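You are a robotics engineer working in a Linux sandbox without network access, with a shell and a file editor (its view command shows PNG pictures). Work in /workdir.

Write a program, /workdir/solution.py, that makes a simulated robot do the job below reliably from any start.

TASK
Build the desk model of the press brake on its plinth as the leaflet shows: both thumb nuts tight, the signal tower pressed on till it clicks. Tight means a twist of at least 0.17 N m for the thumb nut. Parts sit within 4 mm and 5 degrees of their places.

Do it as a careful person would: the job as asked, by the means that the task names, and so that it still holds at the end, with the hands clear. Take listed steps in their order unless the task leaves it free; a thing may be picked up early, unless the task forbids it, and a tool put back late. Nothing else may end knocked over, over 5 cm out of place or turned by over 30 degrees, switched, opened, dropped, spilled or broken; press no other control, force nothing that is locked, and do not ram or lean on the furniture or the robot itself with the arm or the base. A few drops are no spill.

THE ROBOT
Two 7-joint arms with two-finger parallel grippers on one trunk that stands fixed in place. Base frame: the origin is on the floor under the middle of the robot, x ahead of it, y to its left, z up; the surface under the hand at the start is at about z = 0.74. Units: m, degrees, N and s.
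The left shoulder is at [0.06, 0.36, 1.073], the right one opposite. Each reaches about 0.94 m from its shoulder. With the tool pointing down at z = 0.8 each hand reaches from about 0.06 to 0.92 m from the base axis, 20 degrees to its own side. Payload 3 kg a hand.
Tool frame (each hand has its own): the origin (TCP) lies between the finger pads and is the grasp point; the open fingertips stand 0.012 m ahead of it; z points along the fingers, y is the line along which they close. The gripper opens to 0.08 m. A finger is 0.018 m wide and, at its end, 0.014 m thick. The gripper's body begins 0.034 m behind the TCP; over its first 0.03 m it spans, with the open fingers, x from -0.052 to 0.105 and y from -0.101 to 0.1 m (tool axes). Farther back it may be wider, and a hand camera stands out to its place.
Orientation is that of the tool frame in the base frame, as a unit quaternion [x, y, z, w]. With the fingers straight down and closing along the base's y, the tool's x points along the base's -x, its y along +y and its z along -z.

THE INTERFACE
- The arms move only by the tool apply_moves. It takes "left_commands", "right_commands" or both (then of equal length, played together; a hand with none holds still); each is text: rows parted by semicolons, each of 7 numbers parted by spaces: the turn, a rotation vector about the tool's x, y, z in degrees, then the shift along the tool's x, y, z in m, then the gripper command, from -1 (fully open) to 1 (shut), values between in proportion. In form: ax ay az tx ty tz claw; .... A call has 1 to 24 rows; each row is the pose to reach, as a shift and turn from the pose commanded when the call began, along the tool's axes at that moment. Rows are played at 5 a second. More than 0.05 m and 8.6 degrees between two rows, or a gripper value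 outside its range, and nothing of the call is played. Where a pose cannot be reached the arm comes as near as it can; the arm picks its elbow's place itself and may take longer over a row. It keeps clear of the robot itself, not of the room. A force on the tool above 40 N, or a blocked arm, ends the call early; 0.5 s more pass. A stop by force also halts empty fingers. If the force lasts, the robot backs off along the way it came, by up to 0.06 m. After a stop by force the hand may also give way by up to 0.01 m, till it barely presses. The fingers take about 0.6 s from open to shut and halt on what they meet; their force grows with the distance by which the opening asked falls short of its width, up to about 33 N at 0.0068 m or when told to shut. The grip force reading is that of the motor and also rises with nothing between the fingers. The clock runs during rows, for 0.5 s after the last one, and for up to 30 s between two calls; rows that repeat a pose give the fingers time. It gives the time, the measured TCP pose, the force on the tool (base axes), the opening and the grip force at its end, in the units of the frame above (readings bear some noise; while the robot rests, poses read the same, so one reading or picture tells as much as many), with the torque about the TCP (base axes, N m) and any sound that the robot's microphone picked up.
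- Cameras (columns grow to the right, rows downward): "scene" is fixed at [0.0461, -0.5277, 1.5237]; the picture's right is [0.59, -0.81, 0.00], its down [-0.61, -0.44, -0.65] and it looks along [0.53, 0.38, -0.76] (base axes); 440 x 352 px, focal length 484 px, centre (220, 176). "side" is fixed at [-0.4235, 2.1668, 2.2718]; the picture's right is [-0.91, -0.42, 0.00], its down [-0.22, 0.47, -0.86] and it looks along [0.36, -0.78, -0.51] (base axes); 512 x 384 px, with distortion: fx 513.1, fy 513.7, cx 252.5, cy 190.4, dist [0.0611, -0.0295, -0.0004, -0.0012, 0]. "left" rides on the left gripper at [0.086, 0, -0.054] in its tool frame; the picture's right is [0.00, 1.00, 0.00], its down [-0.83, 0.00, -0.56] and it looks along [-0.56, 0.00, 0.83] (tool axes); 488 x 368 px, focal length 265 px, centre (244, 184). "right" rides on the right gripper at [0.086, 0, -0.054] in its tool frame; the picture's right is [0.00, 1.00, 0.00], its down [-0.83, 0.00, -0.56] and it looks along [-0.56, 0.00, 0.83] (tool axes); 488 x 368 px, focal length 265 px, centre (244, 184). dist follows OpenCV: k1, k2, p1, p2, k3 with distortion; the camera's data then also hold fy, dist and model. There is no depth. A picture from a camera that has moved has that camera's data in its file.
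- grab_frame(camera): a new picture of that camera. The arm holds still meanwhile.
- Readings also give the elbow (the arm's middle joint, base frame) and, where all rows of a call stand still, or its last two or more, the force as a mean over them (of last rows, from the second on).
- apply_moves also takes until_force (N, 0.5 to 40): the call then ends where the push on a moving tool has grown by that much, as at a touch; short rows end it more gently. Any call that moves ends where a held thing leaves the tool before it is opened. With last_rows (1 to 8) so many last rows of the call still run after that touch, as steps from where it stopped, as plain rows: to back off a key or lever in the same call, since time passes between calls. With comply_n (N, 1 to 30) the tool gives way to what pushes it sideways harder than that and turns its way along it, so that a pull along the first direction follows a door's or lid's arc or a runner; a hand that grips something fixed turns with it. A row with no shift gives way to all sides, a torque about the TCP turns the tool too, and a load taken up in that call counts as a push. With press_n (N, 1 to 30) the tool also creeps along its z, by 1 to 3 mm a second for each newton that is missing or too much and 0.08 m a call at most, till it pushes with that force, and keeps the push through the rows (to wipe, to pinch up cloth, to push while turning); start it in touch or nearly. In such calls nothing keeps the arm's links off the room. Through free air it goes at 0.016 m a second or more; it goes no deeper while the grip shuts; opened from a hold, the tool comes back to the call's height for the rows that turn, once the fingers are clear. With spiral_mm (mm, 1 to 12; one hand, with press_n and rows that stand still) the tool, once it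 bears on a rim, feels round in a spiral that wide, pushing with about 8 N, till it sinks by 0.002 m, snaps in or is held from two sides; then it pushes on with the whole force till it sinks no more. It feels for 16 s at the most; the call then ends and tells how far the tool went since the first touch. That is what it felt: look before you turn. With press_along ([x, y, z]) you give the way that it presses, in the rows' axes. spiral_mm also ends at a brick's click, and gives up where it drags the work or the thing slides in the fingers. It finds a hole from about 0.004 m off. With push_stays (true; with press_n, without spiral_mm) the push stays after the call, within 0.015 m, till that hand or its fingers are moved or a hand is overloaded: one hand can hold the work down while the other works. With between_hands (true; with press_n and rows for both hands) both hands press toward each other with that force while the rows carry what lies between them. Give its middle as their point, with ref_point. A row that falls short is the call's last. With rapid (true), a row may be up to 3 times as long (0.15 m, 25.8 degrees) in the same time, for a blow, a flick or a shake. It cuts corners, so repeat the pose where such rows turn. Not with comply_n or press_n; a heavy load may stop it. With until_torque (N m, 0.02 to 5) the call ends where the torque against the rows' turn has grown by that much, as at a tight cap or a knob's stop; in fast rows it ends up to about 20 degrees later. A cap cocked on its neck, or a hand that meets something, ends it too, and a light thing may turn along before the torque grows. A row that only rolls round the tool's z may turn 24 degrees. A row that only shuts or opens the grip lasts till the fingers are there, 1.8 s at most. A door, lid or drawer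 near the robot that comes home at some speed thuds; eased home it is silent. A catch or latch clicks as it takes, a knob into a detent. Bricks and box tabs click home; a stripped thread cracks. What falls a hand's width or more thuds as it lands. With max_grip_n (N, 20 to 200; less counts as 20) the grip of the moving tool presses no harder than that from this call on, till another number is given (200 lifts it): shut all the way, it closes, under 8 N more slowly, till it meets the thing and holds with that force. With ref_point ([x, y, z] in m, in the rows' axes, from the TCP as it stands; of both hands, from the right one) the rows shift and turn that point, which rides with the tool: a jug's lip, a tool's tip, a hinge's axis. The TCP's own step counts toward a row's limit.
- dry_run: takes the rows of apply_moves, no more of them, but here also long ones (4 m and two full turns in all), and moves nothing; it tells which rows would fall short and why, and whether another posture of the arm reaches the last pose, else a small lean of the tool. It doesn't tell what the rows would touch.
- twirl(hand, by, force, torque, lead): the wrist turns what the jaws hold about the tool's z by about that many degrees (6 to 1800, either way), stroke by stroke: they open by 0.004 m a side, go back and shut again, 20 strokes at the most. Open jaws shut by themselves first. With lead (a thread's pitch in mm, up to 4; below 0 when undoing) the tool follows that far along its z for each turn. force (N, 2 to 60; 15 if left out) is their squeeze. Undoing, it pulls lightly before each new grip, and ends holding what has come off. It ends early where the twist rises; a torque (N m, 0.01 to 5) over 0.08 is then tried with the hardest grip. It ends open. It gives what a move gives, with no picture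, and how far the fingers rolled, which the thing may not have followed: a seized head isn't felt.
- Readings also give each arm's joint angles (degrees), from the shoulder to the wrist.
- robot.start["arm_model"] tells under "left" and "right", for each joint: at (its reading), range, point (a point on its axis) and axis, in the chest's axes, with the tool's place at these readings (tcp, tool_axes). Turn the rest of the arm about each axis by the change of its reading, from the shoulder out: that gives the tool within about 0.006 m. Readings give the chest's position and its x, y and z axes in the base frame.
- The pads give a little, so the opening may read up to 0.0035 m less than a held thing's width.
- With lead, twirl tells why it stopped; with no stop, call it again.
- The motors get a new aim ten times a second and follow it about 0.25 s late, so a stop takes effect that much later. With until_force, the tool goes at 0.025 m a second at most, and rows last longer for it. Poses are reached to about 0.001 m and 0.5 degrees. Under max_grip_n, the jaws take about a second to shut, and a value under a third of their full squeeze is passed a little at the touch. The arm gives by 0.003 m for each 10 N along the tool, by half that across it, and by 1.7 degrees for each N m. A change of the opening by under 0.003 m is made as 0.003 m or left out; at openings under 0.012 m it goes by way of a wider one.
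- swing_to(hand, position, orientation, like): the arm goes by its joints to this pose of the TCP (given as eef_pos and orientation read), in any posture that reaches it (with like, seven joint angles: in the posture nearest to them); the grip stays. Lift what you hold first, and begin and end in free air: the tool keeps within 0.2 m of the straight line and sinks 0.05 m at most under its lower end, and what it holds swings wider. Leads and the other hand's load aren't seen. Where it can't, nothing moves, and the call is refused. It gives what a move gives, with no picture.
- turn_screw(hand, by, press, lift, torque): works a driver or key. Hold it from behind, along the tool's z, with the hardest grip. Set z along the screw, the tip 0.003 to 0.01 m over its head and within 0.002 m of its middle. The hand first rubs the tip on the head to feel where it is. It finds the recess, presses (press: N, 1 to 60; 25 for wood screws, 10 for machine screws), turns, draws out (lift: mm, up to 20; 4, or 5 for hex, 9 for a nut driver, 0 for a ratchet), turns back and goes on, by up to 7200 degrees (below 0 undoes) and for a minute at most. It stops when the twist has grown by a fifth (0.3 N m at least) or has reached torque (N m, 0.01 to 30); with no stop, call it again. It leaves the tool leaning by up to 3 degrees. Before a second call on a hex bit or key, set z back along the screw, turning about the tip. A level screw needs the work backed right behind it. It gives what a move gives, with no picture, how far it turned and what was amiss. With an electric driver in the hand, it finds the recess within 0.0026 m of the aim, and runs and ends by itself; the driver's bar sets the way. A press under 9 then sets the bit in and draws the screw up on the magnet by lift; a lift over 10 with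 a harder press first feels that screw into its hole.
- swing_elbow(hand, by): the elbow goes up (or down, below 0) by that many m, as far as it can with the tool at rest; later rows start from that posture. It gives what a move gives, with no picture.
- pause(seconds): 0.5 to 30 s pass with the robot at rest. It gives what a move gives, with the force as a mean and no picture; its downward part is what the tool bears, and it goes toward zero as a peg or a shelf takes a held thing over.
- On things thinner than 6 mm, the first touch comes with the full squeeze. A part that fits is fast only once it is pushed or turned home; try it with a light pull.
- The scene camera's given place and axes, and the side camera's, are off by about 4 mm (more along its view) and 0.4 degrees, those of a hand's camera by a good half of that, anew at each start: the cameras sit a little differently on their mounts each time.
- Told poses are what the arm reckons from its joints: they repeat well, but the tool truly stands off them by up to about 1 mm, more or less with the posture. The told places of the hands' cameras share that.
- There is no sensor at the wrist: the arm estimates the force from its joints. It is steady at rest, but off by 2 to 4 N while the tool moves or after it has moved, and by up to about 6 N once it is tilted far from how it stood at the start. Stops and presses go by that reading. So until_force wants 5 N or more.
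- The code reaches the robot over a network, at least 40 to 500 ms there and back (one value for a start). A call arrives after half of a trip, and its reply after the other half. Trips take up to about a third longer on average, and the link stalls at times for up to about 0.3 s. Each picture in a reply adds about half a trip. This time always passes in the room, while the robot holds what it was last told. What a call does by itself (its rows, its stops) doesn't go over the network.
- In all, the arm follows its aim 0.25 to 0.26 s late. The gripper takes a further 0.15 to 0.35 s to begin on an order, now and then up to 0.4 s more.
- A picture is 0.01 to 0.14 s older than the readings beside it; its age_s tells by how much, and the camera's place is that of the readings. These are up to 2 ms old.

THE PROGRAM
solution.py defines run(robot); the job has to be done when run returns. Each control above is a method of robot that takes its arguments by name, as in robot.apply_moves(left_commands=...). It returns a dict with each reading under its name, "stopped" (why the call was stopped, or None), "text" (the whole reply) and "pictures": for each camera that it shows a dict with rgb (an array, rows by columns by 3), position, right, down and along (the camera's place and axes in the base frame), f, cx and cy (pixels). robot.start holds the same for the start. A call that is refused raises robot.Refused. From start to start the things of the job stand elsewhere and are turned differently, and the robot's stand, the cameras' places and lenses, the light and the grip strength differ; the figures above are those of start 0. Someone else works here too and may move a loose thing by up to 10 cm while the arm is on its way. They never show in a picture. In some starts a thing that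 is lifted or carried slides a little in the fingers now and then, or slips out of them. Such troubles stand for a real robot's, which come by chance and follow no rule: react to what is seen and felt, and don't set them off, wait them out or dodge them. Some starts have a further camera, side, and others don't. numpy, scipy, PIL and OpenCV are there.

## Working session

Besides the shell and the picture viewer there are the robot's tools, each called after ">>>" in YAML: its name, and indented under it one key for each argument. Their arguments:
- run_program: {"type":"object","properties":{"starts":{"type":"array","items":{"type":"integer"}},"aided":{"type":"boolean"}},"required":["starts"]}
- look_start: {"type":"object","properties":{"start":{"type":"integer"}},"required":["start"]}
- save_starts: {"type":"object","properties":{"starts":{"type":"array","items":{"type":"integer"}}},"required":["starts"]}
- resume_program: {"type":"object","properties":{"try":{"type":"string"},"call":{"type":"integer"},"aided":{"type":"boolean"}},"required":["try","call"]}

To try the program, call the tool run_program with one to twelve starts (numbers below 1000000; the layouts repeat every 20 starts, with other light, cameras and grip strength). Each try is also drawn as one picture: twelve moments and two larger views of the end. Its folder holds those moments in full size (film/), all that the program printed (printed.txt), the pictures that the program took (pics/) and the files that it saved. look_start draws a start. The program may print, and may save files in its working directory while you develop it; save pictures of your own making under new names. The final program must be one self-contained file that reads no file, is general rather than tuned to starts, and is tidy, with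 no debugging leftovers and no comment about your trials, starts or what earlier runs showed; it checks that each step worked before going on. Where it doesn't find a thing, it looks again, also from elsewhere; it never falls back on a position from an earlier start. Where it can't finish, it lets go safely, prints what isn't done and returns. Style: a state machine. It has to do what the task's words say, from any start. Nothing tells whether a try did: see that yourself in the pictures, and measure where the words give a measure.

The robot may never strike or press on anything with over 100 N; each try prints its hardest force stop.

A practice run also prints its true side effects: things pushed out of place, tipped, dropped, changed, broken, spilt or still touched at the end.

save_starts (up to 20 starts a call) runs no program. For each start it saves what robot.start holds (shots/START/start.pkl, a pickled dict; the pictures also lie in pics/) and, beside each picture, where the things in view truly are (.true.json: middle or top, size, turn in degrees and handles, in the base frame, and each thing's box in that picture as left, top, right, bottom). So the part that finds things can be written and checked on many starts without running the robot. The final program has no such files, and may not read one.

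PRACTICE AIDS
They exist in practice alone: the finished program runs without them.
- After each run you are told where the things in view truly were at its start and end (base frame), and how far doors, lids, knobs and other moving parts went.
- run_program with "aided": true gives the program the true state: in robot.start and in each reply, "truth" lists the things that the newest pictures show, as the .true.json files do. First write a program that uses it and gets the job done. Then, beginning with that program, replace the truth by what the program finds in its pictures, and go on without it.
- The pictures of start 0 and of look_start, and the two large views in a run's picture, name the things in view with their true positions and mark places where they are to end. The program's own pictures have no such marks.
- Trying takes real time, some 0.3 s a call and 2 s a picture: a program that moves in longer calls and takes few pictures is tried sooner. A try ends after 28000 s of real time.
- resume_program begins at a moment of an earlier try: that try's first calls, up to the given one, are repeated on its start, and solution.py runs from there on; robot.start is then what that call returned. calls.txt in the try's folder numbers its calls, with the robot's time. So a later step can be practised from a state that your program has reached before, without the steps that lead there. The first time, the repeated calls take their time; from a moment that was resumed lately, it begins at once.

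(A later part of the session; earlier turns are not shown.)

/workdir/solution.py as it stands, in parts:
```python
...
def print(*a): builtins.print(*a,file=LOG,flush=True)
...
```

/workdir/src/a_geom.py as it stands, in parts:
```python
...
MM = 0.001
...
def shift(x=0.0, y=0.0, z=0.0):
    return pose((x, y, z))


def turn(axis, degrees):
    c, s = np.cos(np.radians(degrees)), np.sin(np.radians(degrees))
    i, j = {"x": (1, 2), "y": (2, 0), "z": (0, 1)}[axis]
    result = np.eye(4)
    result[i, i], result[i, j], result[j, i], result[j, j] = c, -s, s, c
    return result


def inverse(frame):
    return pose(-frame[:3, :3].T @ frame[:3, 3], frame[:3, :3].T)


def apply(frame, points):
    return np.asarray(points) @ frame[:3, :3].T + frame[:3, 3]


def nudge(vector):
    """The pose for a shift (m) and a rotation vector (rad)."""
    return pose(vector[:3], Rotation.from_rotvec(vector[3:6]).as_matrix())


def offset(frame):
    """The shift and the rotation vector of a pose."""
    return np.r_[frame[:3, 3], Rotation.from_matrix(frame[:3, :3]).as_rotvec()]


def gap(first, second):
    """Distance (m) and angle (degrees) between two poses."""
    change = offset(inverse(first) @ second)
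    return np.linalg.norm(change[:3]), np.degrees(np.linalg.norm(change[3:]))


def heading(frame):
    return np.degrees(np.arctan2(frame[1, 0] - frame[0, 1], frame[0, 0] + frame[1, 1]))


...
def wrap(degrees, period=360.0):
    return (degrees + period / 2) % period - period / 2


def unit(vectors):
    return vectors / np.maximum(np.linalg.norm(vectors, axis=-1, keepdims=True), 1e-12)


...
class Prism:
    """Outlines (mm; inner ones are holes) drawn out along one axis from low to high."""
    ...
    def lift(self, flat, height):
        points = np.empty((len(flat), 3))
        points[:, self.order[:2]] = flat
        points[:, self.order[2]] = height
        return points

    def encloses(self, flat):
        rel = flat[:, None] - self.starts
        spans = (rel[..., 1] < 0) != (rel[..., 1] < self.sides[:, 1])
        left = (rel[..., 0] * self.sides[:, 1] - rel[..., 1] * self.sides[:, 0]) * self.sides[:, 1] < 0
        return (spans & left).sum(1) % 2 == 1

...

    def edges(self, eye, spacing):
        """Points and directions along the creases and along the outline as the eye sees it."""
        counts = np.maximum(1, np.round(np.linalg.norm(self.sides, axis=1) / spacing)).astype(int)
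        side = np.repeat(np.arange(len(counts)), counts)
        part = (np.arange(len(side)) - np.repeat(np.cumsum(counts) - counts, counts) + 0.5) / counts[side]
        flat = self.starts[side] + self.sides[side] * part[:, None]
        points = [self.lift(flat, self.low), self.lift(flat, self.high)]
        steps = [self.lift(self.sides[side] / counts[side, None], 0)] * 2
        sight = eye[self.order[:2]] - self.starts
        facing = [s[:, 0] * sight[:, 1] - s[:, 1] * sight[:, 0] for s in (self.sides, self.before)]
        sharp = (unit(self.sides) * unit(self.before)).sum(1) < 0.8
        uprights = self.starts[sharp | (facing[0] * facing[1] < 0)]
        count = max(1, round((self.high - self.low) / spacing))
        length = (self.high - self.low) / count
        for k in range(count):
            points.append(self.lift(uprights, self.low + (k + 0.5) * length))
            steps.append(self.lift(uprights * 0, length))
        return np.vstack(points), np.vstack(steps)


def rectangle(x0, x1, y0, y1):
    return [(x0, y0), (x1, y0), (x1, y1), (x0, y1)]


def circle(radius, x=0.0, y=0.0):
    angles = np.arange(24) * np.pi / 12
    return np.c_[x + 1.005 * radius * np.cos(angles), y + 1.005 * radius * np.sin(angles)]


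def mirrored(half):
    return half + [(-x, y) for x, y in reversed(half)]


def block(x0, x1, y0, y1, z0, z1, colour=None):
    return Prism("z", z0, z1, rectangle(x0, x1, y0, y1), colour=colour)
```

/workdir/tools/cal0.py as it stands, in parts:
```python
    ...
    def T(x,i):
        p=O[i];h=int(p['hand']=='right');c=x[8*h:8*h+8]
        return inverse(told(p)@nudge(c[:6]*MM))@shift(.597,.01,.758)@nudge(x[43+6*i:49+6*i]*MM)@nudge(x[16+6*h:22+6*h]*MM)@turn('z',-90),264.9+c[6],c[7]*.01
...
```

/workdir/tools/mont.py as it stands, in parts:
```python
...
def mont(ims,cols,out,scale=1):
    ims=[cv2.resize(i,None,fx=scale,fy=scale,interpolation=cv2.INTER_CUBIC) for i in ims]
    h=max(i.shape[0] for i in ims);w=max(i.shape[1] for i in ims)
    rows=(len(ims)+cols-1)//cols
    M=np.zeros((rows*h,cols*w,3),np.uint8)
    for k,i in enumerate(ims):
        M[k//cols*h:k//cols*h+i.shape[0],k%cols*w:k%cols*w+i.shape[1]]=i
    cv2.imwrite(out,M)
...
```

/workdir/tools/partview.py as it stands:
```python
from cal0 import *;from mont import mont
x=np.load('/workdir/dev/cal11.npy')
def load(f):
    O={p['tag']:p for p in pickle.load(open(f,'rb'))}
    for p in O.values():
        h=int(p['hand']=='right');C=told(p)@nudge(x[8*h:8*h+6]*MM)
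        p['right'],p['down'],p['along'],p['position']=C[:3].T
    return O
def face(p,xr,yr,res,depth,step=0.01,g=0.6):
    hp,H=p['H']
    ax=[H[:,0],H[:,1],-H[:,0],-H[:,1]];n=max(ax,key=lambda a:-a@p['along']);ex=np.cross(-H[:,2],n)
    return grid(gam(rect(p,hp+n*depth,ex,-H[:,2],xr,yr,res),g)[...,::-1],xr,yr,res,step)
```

View /workdir/view/a.png

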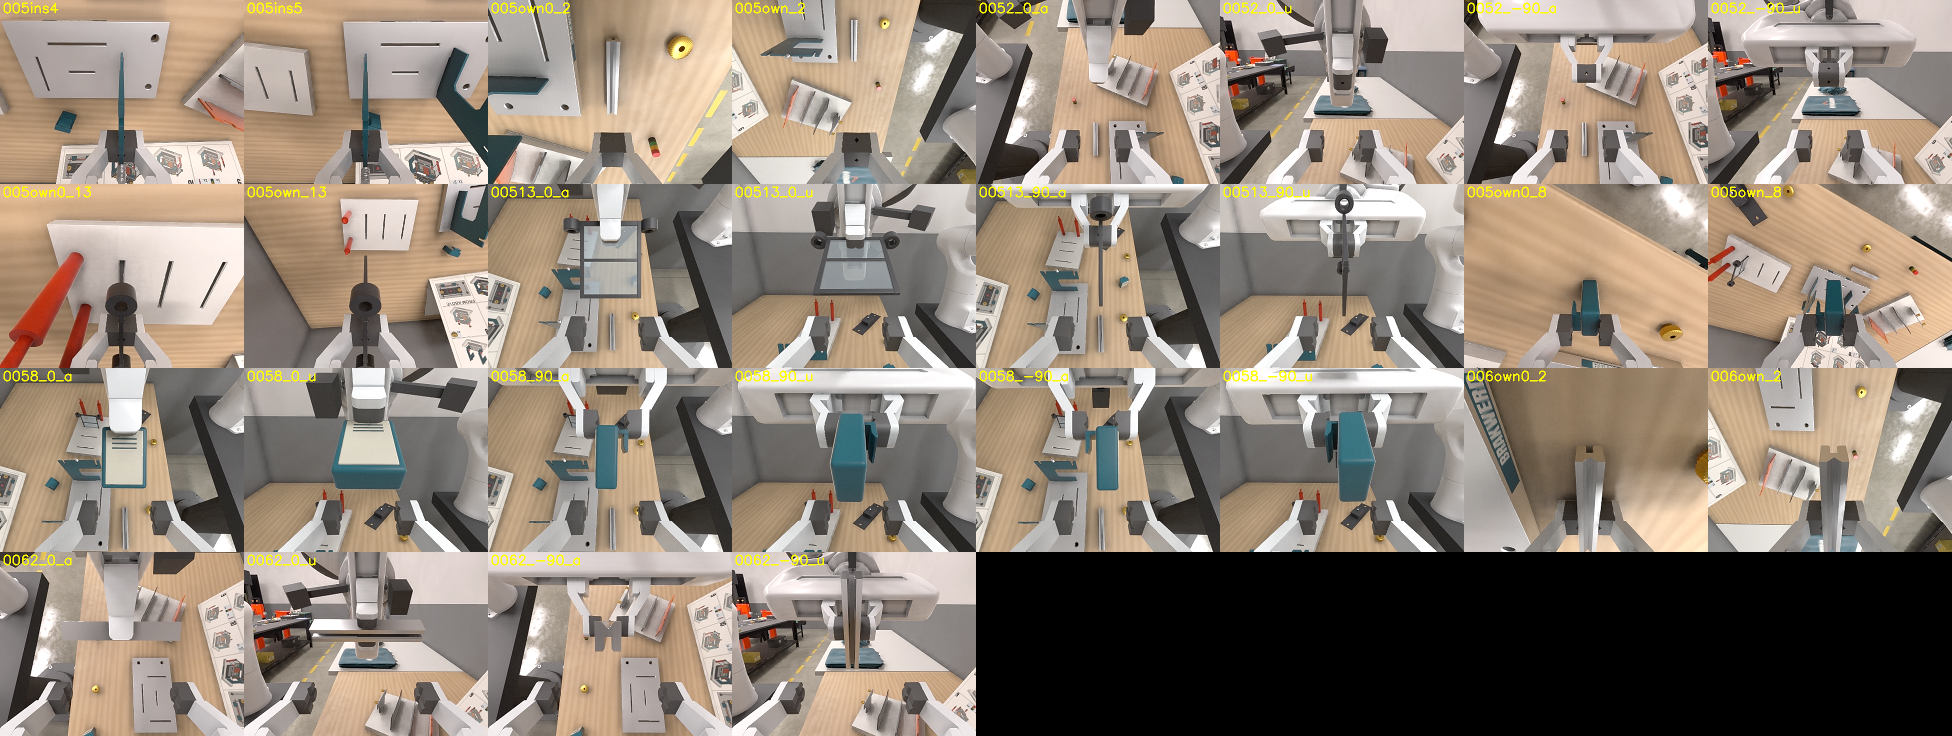

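```bash
cd /workdir && python -c "
import sys
sys.path[:0]=['tools']
from partview import *
O=load('runs/005_start11/parts.pkl');P=load('runs/006_start11/parts.pkl')
ims=[face(O['2_0_u'],(-.08,.13),(-.03,.1),.00025,0),face(O['2_0_a'],(-.08,.13),(-.03,.1),.00025,0),face(O['2_-90_u'],(-.105,.105),(-.03,.1),.00025,0.009),face(O['2_-90_a'],(-.105,.105),(-.03,.1),.00025,0.009)]
ims[0]=face(O['2_0_u'],(-.13,.08),(-.03,.1),.00025,0)
ims[1]=cv2.resize(gam(O['2_-90_u']['rgb'])[:180,100:390,::-1],None,fx=2.9,fy=2.9)
mont(ims,2,'view/a.png')
for k in ['2_0_u','2_-90_u']:
  p=O[k];hp,H=p['H'];print(H.T@(p['position']-hp))
"
```

```text
[ 0.001 -0.08   0.102]
[ 0.079 -0.001  0.103]
```

View /workdir/view/a.png

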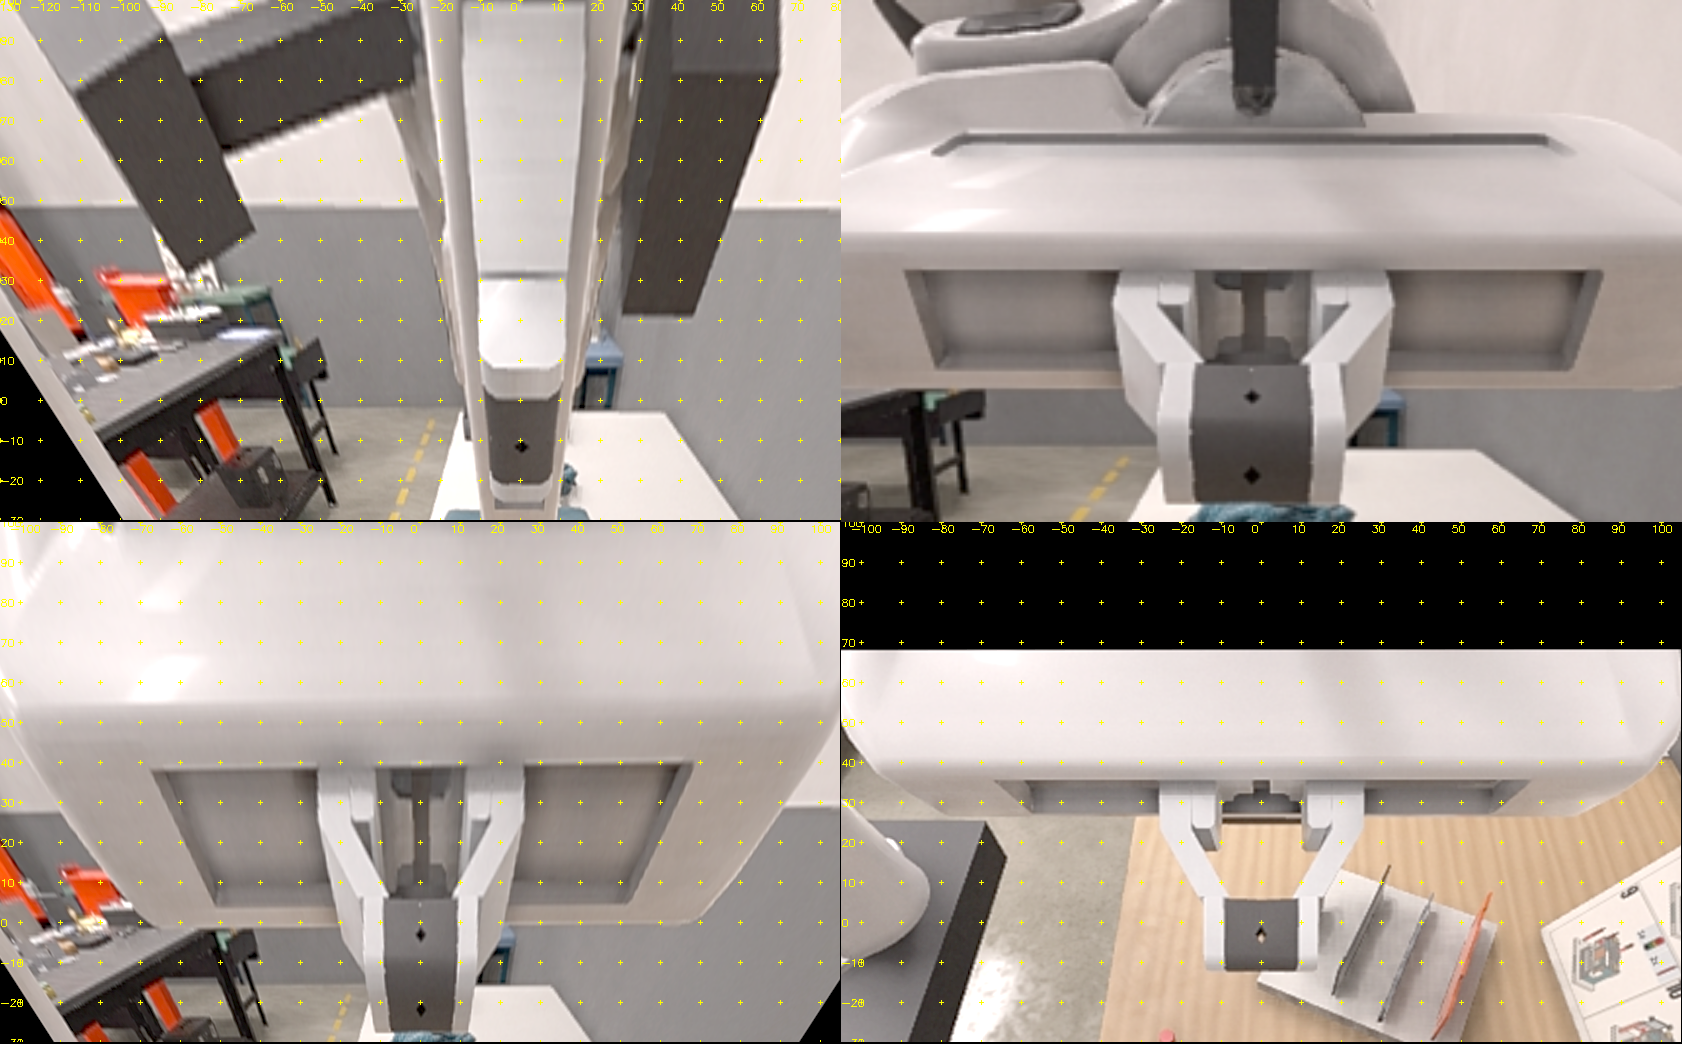

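```bash
cd /workdir && python - <<'E'
s=open('src/a_geom.py').read()
i=s.index('    def edges(self, eye, spacing):');j=s.index('def rectangle(')
s=s[:i]+'''    def rim(self, spacing):
        """Middles and spans of short pieces of the outlines."""
        counts = np.maximum(1, np.round(np.linalg.norm(self.sides, axis=1) / spacing)).astype(int)
        side = np.repeat(np.arange(len(counts)), counts)
        number = np.arange(len(side)) - np.repeat(np.cumsum(counts) - counts, counts)
        spans = self.sides[side] / counts[side, None]
        return self.starts[side] + spans * (number[:, None] + 0.5), spans

    def layers(self, spacing):
        """Middles and thickness of thin slices along the axis."""
        count = max(1, round((self.high - self.low) / spacing))
        thickness = (self.high - self.low) / count
        return self.low + (np.arange(count) + 0.5) * thickness, thickness

    def edges(self, eye, spacing):
        """Middles and spans of pieces of the creases and of the outline as the eye sees it."""
        flat, spans = self.rim(spacing)
        sight = eye[self.order[:2]] - self.starts
        facing = [s[:, 0] * sight[:, 1] - s[:, 1] * sight[:, 0] for s in (self.sides, self.before)]
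        sharp = (unit(self.sides) * unit(self.before)).sum(1) < 0.8
        uprights = self.starts[sharp | (facing[0] * facing[1] < 0)]
        heights, thickness = self.layers(spacing)
        points = [self.lift(flat, self.low), self.lift(flat, self.high)] + [self.lift(uprights, h) for h in heights]
        spans = [self.lift(spans, 0)] * 2 + [self.lift(uprights * 0, thickness)] * len(heights)
        return np.vstack(points), np.vstack(spans)

    def faces(self, spacing):
        """Middles of patches of the surface, and their normals, as long as the patches are large."""
        flat, spans = self.rim(spacing)
        heights, thickness = self.layers(spacing)
        least, size = self.starts.min(0), np.ptp(self.starts, axis=0)
        counts = np.maximum(1, np.round(size / spacing)).astype(int)
        grid = least + (np.indices(counts).reshape(2, -1).T + 0.5) * size / counts
        grid = grid[self.encloses(grid)]
        points = [self.lift(grid, self.low), self.lift(grid, self.high)] + [self.lift(flat, h) for h in heights]
        normals = [self.lift(grid * 0, np.prod(size / counts))] * 2
        normals += [self.lift(spans[:, ::-1] * [thickness, -thickness], 0)] * len(heights)
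        return np.vstack(points), np.vstack(normals)


'''+s[j:]
open('src/a_geom.py','w').write(s)
E
cat > src/b_models.py <<'E'
# ---------------------------------------------------------------- the kit (sizes in mm)

TABLE_Z = 0.74


class Kind:
    """One sort of thing. Its z is up when it is in place, and the fingers close along its y.

    symmetry: the turn about z after which it looks the same (0: any turn)
    width: between the fingers; grips: (x, z) of the grasp points, the best one first
    travel: how far it sinks into its place after the first touch
    """

    def __init__(self, name, prisms, symmetry=360, width=3, grips=(), travel=15):
        self.name, self.prisms, self.symmetry = name, prisms, symmetry
        self.width, self.travel = width * MM, travel * MM
        self.grips = [shift(x * MM, 0, z * MM) for x, z in grips]
        self.corners = np.vstack([prism.corners for prism in prisms])
        self.middle = (self.corners.min(0) + self.corners.max(0)) / 2
        self.size = np.linalg.norm(np.ptp(self.corners, axis=0))
        spacing = max(5 * MM, self.size / 40)
        self.cloud = np.vstack([self.corners] + [prism.edges(np.ones(3), spacing)[0] for prism in prisms]
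                               + [prism.faces(2 * spacing)[0] for prism in prisms])


def plate(outline, colour):
    return Prism("y", -1.5, 1.5, outline, colour=colour)


def drum(radius, low, high, colour, bore=0.0, x=0.0):
    return Prism("z", low, high, *[circle(r, x) for r in (radius, bore) if r], colour=colour)


def tab(half):
    return [(half - 2, -15), (half, -12), (half, 0)]


def notch(depth):
    return [(57, 0), (60, 6), (60, depth), (64, depth), (64, 6), (67, 0), (74, 0)]


def slot(x, y, half_x=2.5, half_y=2.5):
    return rectangle(x - half_x, x + half_x, y - half_y, y + half_y)


PLINTH = Kind("plinth", [Prism(
    "z", -18, 0, rectangle(-106, 106, -60, 60), slot(16, -32, half_x=41), slot(16, 10, half_x=21),
    slot(-46, 16, half_y=31), slot(78, 16, half_y=31), circle(6, -90, -40), circle(6, -90, 36), colour="light")])
PLATE_RACK = Kind("rack of plates", [block(-86, 86, -80, 117, -18, 0, "light")])
FRAME_RACK = Kind("rack of frames", [block(-120, 60, -62, 62, -18, 0, "light")])
LEAFLET = Kind("leaflet", [Prism("x", -210, 210, [(0, 0), (148, 257), (200, 0)], colour="light")])

GAUGE = Kind("back gauge", [
    plate(mirrored(tab(19.7) + [(26, 0), (26, 30), (44, 30), (44, 48)]), "grey"),
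    block(-36, -28, -14.5, -1.5, 42, 47, "yellow"), block(28, 36, -14.5, -1.5, 42, 47, "yellow")],
    grips=[(0, 36), (0, 44), (14, 44), (-14, 44)])
BED = Kind("bed", [plate(mirrored(tab(39.7) + [(70, 0), (70, 44), (52.2, 44), (50.2, 41), (50.2, 36)]), "grey")],
           symmetry=180, grips=[(0, 28), (0, 33), (35, 32), (-35, 32), (61, 39), (-61, 39)])
DIE = Kind("die", [Prism(
    "x", -50, 50, mirrored([(1.85, 8), (1.85, 1.5), (2.85, 0), (7, 0), (7, 16), (3.5, 16), (0.01, 12)]),
    colour="grey")], symmetry=180, width=14, grips=[(0, 14.5), (25, 14.5), (-25, 14.5)], travel=8)
FRAME = Kind("side frame", [
    plate([(-22, -15), (34, -15), (36, -12), (36, 0), (46, 0), (46, 120), (37.2, 120), (36, 117), (36, 104),
           (32, 104), (32, 117), (30.8, 120), (-38.8, 120), (-40, 117), (-40, 98), (-44, 98), (-44, 117),
           (-45.2, 120), (-52, 120), (-52, 80), (4, 80), (10, 74), (10, 36), (4, 30), (-39, 30), (-39, 0),
           (-24, 0), (-24, -12)], "teal"),
    drum(3, 120, 130, "grey")], grips=[(17, 106), (17, 114), (-17, 106), (-22, 114)])
TIE_BAR = Kind("tie bar", [plate(mirrored(notch(22) + [(74, 37.4)]), "grey")], symmetry=180,
               grips=[(0, 31), (35, 33), (-35, 33)], travel=38)
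RAM = Kind("ram", [
    plate(mirrored(notch(28) + [(74, 50), (53, 50), (51.5, 45), (30.5, 45), (29, 50)]), "orange"),
    plate(rectangle(-46, 46, -14, 0), "grey")], symmetry=180, grips=[(0, 38), (0, 45), (35, 41), (-35, 41)],
    travel=50)
HOUSING = Kind("drive housing", [
    block(-15, 15, -10.2, 3.8, 0, 41, "teal"), block(-13, 13, -10.5, -10.2, 2, 39, "cream"),
    Prism("x", -10, 10, [(3.8, 35.3), (7.5, 35.3), (7.5, 23.6), (10.3, 23.6), (10.3, 38), (3.8, 38)],
          colour="teal")], width=20.7, grips=[(0, 36)], travel=12)
COVER = Kind("top cover", [
    Prism("z", 0, 3, rectangle(-74, 74, -24, 24), circle(3.7, -62), circle(3.7, 62), colour="dark"),
    block(-23.5, 23.5, -17, 17, 3, 19, "dark"), drum(2.8, 19, 29, "grey")],
    symmetry=180, width=34, grips=[(0, 18)], travel=10)
NUT = Kind("thumb nut", [drum(7, 0, 6, "yellow"), drum(12, 6, 14, "yellow", bore=3.3)],
           symmetry=0, width=24, grips=[(0, 15)], travel=7)
TOWER = Kind("signal tower", [drum(7, 0, 10.5, "dark"), drum(7, 10.5, 17.7, "green"),
                              drum(7, 17.7, 24.8, "yellow"), drum(7, 24.8, 32, "red")],
             symmetry=0, width=14, grips=[(0, 22)], travel=10)
POST = Kind("fence post", [drum(5, -15, 0, "red"), drum(7, 0, 78, "red"), drum(3, 78, 91, "red")],
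            symmetry=0, width=6, grips=[(0, 92)])
PANEL = Kind("fence panel", [
    Prism("y", -1.5, 1.5, rectangle(-30, 30, 0, 76), rectangle(-26, 26, 4, 36.5), rectangle(-26, 26, 39.5, 72),
          colour="dark"),
    drum(8, 66, 76, "dark", bore=3.5, x=-38), drum(8, 66, 76, "dark", bore=3.5, x=38)],
    symmetry=180, grips=[(19, 80), (-19, 80)], travel=13)


class Thing:
    """A thing and where it is believed to be (None: not known).

    seat: its place in the plinth's frame; bearers: the things that it is set on
    rack, berth: the rack that it comes in and its place there
    """

    def __init__(self, kind, seat=None, bearers=(), rack=None, berth=None):
        self.kind, self.seat, self.bearers, self.rack, self.berth = kind, seat, list(bearers), rack, berth
        self.pose = None
        self.fitted = False

    @property
    def middle(self):
        return apply(self.pose, self.kind.middle)

    @property
    def cloud(self):
        return apply(self.pose, self.kind.cloud)


def place(x, y, z, degrees=0):
    return shift(x * MM, y * MM, z * MM) @ turn("z", degrees)


def make_kit():
    """The plinth, the two racks, the leaflet, and the parts in the leaflet's order."""
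    plinth, plates, frames = Thing(PLINTH, seat=np.eye(4)), Thing(PLATE_RACK), Thing(FRAME_RACK)
    gauge = Thing(GAUGE, place(16, 10, 0), [plinth], plates, place(0, -50, 0))
    bed = Thing(BED, place(16, -32, 0), [plinth], plates, place(0, 0, 0))
    die = Thing(DIE, place(16, -32, 28), [bed])
    sides = [Thing(FRAME, place(x, 10, 0, 90), [plinth], frames, place(berth, -6, 0, 90))
             for x, berth in ((-46, -96), (78, -46))]
    ram = Thing(RAM, place(16, -32, 70), sides, plates, place(0, 100, -1))
    tie_bar = Thing(TIE_BAR, place(16, 44, 82), sides, plates, place(0, 50, -15))
    housings = [Thing(HOUSING, place(x, -37.6, 79.7), [ram]) for x in (-25, 57)]
    cover = Thing(COVER, place(16, 10, 120), sides)
    nuts = [Thing(NUT, place(x, 10, 123), [cover] + sides) for x in (-46, 78)]
    tower = Thing(TOWER, place(16, 10, 139), [cover])
    posts = [Thing(POST, place(-90, y, 0), [plinth], frames, place(42, berth, 0))
             for y, berth in ((36, -32), (-40, 32))]
    panel = Thing(PANEL, place(-90, -2, 12, 90), posts, frames, place(0, 0, -15, 90))
    parts = [gauge, bed, die, *sides, ram, tie_bar, *housings, cover, *nuts, *posts, tower, panel]
    return plinth, [plates, frames], Thing(LEAFLET), parts
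E
cat > src/d_arm.py <<'E'
# ---------------------------------------------------------------- the arms

DOWN = turn("y", 180)
LENS = pose((0.086, 0, -0.054)) @ turn("y", -34.2) @ turn("z", 90)
FULL_OPENING = 0.08


def tool(position, yaw=0.0, pitch=0.0):
    """Fingers down, the camera toward the robot at yaw 0; pitch swings the fingers away from the camera."""
    return pose(position) @ turn("z", yaw) @ turn("y", -pitch) @ DOWN


def looking(target, distance, yaw, pitch):
    """The tool pose whose camera has the target a little above the middle of its picture."""
    result = tool((0, 0, 0), yaw, pitch)
    return pose(target - apply(result @ LENS, [0, -0.12 * distance, distance])) @ result


class Arm:
    """One arm. Its poses are true ones: what the joints tell, put right by the bias that the camera found."""

    def __init__(self, robot, side):
        self.robot, self.side = robot, side
        self.sign = 1 if side == "left" else -1
        self.shoulder = np.add(robot.start["chest position"], robot.start["arm_model"][side]["point"][0])
        self.reply = robot.start
        self.bias = np.zeros(3)
        self.mount = np.eye(4)
        self.commanded = self.told
        self.asked_opening = self.read("opening")
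        self.rest = tool((0.34, 0.35 * self.sign, 1.08))

    def read(self, name):
        return self.reply[f"{self.side}_{name}"]

    @property
    def told(self):
        return pose(self.read("eef_pos"), Rotation.from_quat(self.read("orientation")).as_matrix())

    @property
    def pose(self):
        return pose(self.bias) @ self.told

    @property
    def aim(self):
        return pose(self.bias) @ self.commanded

    def wrist(self, target):
        """The middle of the wrist, and the direction from there to the tool's axis."""
        knuckle = apply(target, [0, 0, -0.207])
        outward = knuckle - self.shoulder
        outward = unit(outward - (outward @ target[:3, 2]) * target[:3, 2])
        return knuckle - 0.088 * outward, outward

    def strain(self, target):
        """How near a pose is to the end of the arm's length or of its last joint's turn: 1 is at the end."""
        wrist, outward = self.wrist(target)
        roll = np.degrees(np.arctan2(-outward @ target[:3, 1], -outward @ target[:3, 0]))
        stretch = np.linalg.norm(wrist - self.shoulder)
        straight = unit(wrist - self.shoulder) @ target[:3, 2]
        return max((stretch - 0.61) / 0.1, (abs(wrap(roll + 45 * self.sign)) - 110) / 45, (straight - 0.6) / 0.3, 0)

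    def twist(self, target):
        """The tool's yaw, counted the way round that the last joint can go."""
        x, y = target[:2, 3] - self.shoulder[:2]
        middle = np.degrees(np.arctan2(y, x)) - 45 * self.sign
        return middle + wrap(heading(target @ DOWN) - middle)

    def path(self, start, goal, step, degrees=7.5):
        """Evenly spaced poses along a straight line, without the start."""
        ends = []
        for end in (start, goal):
            twist = self.twist(end)
            ends.append(np.r_[offset(end @ DOWN @ turn("z", -twist)), np.radians(twist)])
        change = ends[1] - ends[0]
        count = max(np.linalg.norm(change[:3]) / step, np.degrees(np.linalg.norm(change[3:])) / degrees, 1)
        between = np.linspace(ends[0], ends[1], int(np.ceil(count)) + 1)[1:]
        return [nudge(values) @ turn("z", np.degrees(values[6])) @ DOWN for values in between]

    def rows(self, poses):
        claw = 1 - 2 * self.asked_opening / FULL_OPENING
        changes = [offset(inverse(self.aim) @ target) for target in poses]
        text = "; ".join(" ".join(f"{value:.5f}" for value in (*np.degrees(change[3:]), *change[:3], claw))
                         for change in changes)
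        return {f"{self.side}_commands": text}

    def go(self, *goals, step=0.04, hold=0, **options):
        """Moves through the goals. Tells whether the tool went all the way."""
        poses = [self.aim]
        for goal in goals:
            poses += self.path(poses[-1], goal, step)
        poses = poses[1:] + poses[-1:] * hold
        return all(self.play(poses[first:first + 24], **options) for first in range(0, len(poses), 24))

    def play(self, poses, **options):
        self.reply = self.robot.apply_moves(**self.rows(poses), **options)
        self.commanded = pose(-self.bias) @ poses[-1]
        distance, angle = gap(self.commanded, self.told)
        arrived = not self.reply["stopped"] and distance < 4 * MM and angle < 3
        weight = 0.25 if arrived and "press_n" not in options else 1.0
        self.commanded = self.commanded @ nudge(weight * offset(inverse(self.commanded) @ self.told))
        return arrived

    def set_opening(self, opening):
        self.asked_opening = min(opening, FULL_OPENING)
        self.go(hold=2)

    def look(self):
        picture = self.robot.grab_frame(camera=self.side)["pictures"][self.side]
        return View(picture, self)
E
cat > dev/collect1.py <<'E'
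import pickle, builtins
LOG=open('log.txt','w')
def log(*a): builtins.print(*a,file=LOG,flush=True)
def extra(r): return [l[:300] for l in r['text'].split('\n') if not l.startswith(('left','right','chest','clock','stops so'))]
def run(robot):
    arms=[Arm(robot,'left'),Arm(robot,'right')];out=[]
    def shot(a,tag):
        r=robot.grab_frame(camera=a.side);p=dict(r['pictures'][a.side]);p.update(truth=r.get('truth'),tag=tag,side=a.side,tool=a.pose,opening=a.read('opening'));out.append(p)
    def go(a,*g,**k):
        ok=a.go(*g,hold=2,**k)
        log(a.side,ok,round(a.strain(g[-1]),2),np.round(g[-1][:3,3],3),np.round(offset(inverse(g[-1])@a.pose)*1000,1),a.read('joint angles'),a.read('elbow'),extra(a.reply))
    for a in arms: go(a,pose([0,0,max(0,1.08-a.pose[2,3])])@a.pose,a.rest)
    T=robot.start['truth']
    for a in arms:
        for x,y,p in [(.45,.33,-30),(.74,.33,-20),(.74,.07,-20),(.45,.07,-30)]:
            go(a,looking(np.array([x,y*a.sign,.74]),.38,0,p));shot(a,'survey')
        T=out[-1]['truth'];c=np.array([t for t in T if t['name']=='model plinth'][0]['centre'])
        for yaw,p in [(90,0),(0,10),(0,-25),(-80,-20),(-80,10),(-160,-30)]:
            g=looking(c,.23,(yaw-25)*a.sign,p)
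            if g[2,3]<.93:g=looking(c,.23+(.93-g[2,3])*1.1,(yaw-25)*a.sign,p)
            if a.strain(g)<1: go(a,g);shot(a,'orbit')
        r=robot.dry_run(**a.rows([tool((.6,.2*a.sign,1)),tool((.92,.2*a.sign,1)),tool((.6,.2*a.sign,1))]));log({k:v for k,v in r.items() if k!='truth'})
        r=robot.dry_run(**a.rows([tool((.6,.2*a.sign,1))]));log({k:v for k,v in r.items() if k!='truth'})
        go(a,tool((.5,.15*a.sign,1.0)))
        for t in T:
            if t['name'] in('thumb nut','drive housing','model die','top cover','model bed','fence panel') and t['centre'][1]*a.sign>0:
                g=looking(np.array(t['centre']),.2,-15*a.sign,0);g[2,3]=max(g[2,3],.91)
                if a.strain(g)<1: go(a,g);shot(a,t['name'])
        go(a,a.rest)
    pickle.dump(out,open('views.pkl','wb'))
E
cat src/a_geom.py src/b_models.py src/d_arm.py dev/collect1.py > solution.py && python -c "
import solution as s
print([(k.kind.name,len(k.kind.cloud)) for k in s.make_kit()[3]]);print(s.LENS)"
```

```text
[('back gauge', 347), ('bed', 378), ('die', 464), ('side frame', 729), ('side frame', 729), ('ram', 597), ('tie bar', 388), ('drive housing', 278), ('drive housing', 278), ('top cover', 874), ('thumb nut', 380), ('thumb nut', 380), ('fence post', 602), ('fence post', 602), ('signal tower', 498), ('fence panel', 848)]
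[[ 5.06440789e-17 -8.27080574e-01 -5.62083378e-01  8.60000000e-02]
 [ 1.00000000e+00  6.12323400e-17  0.00000000e+00  0.00000000e+00]
 [ 3.44176805e-17 -5.62083378e-01  8.27080574e-01 -5.40000000e-02]
 [ 0.00000000e+00  0.00000000e+00  0.00000000e+00  1.00000000e+00]]
```

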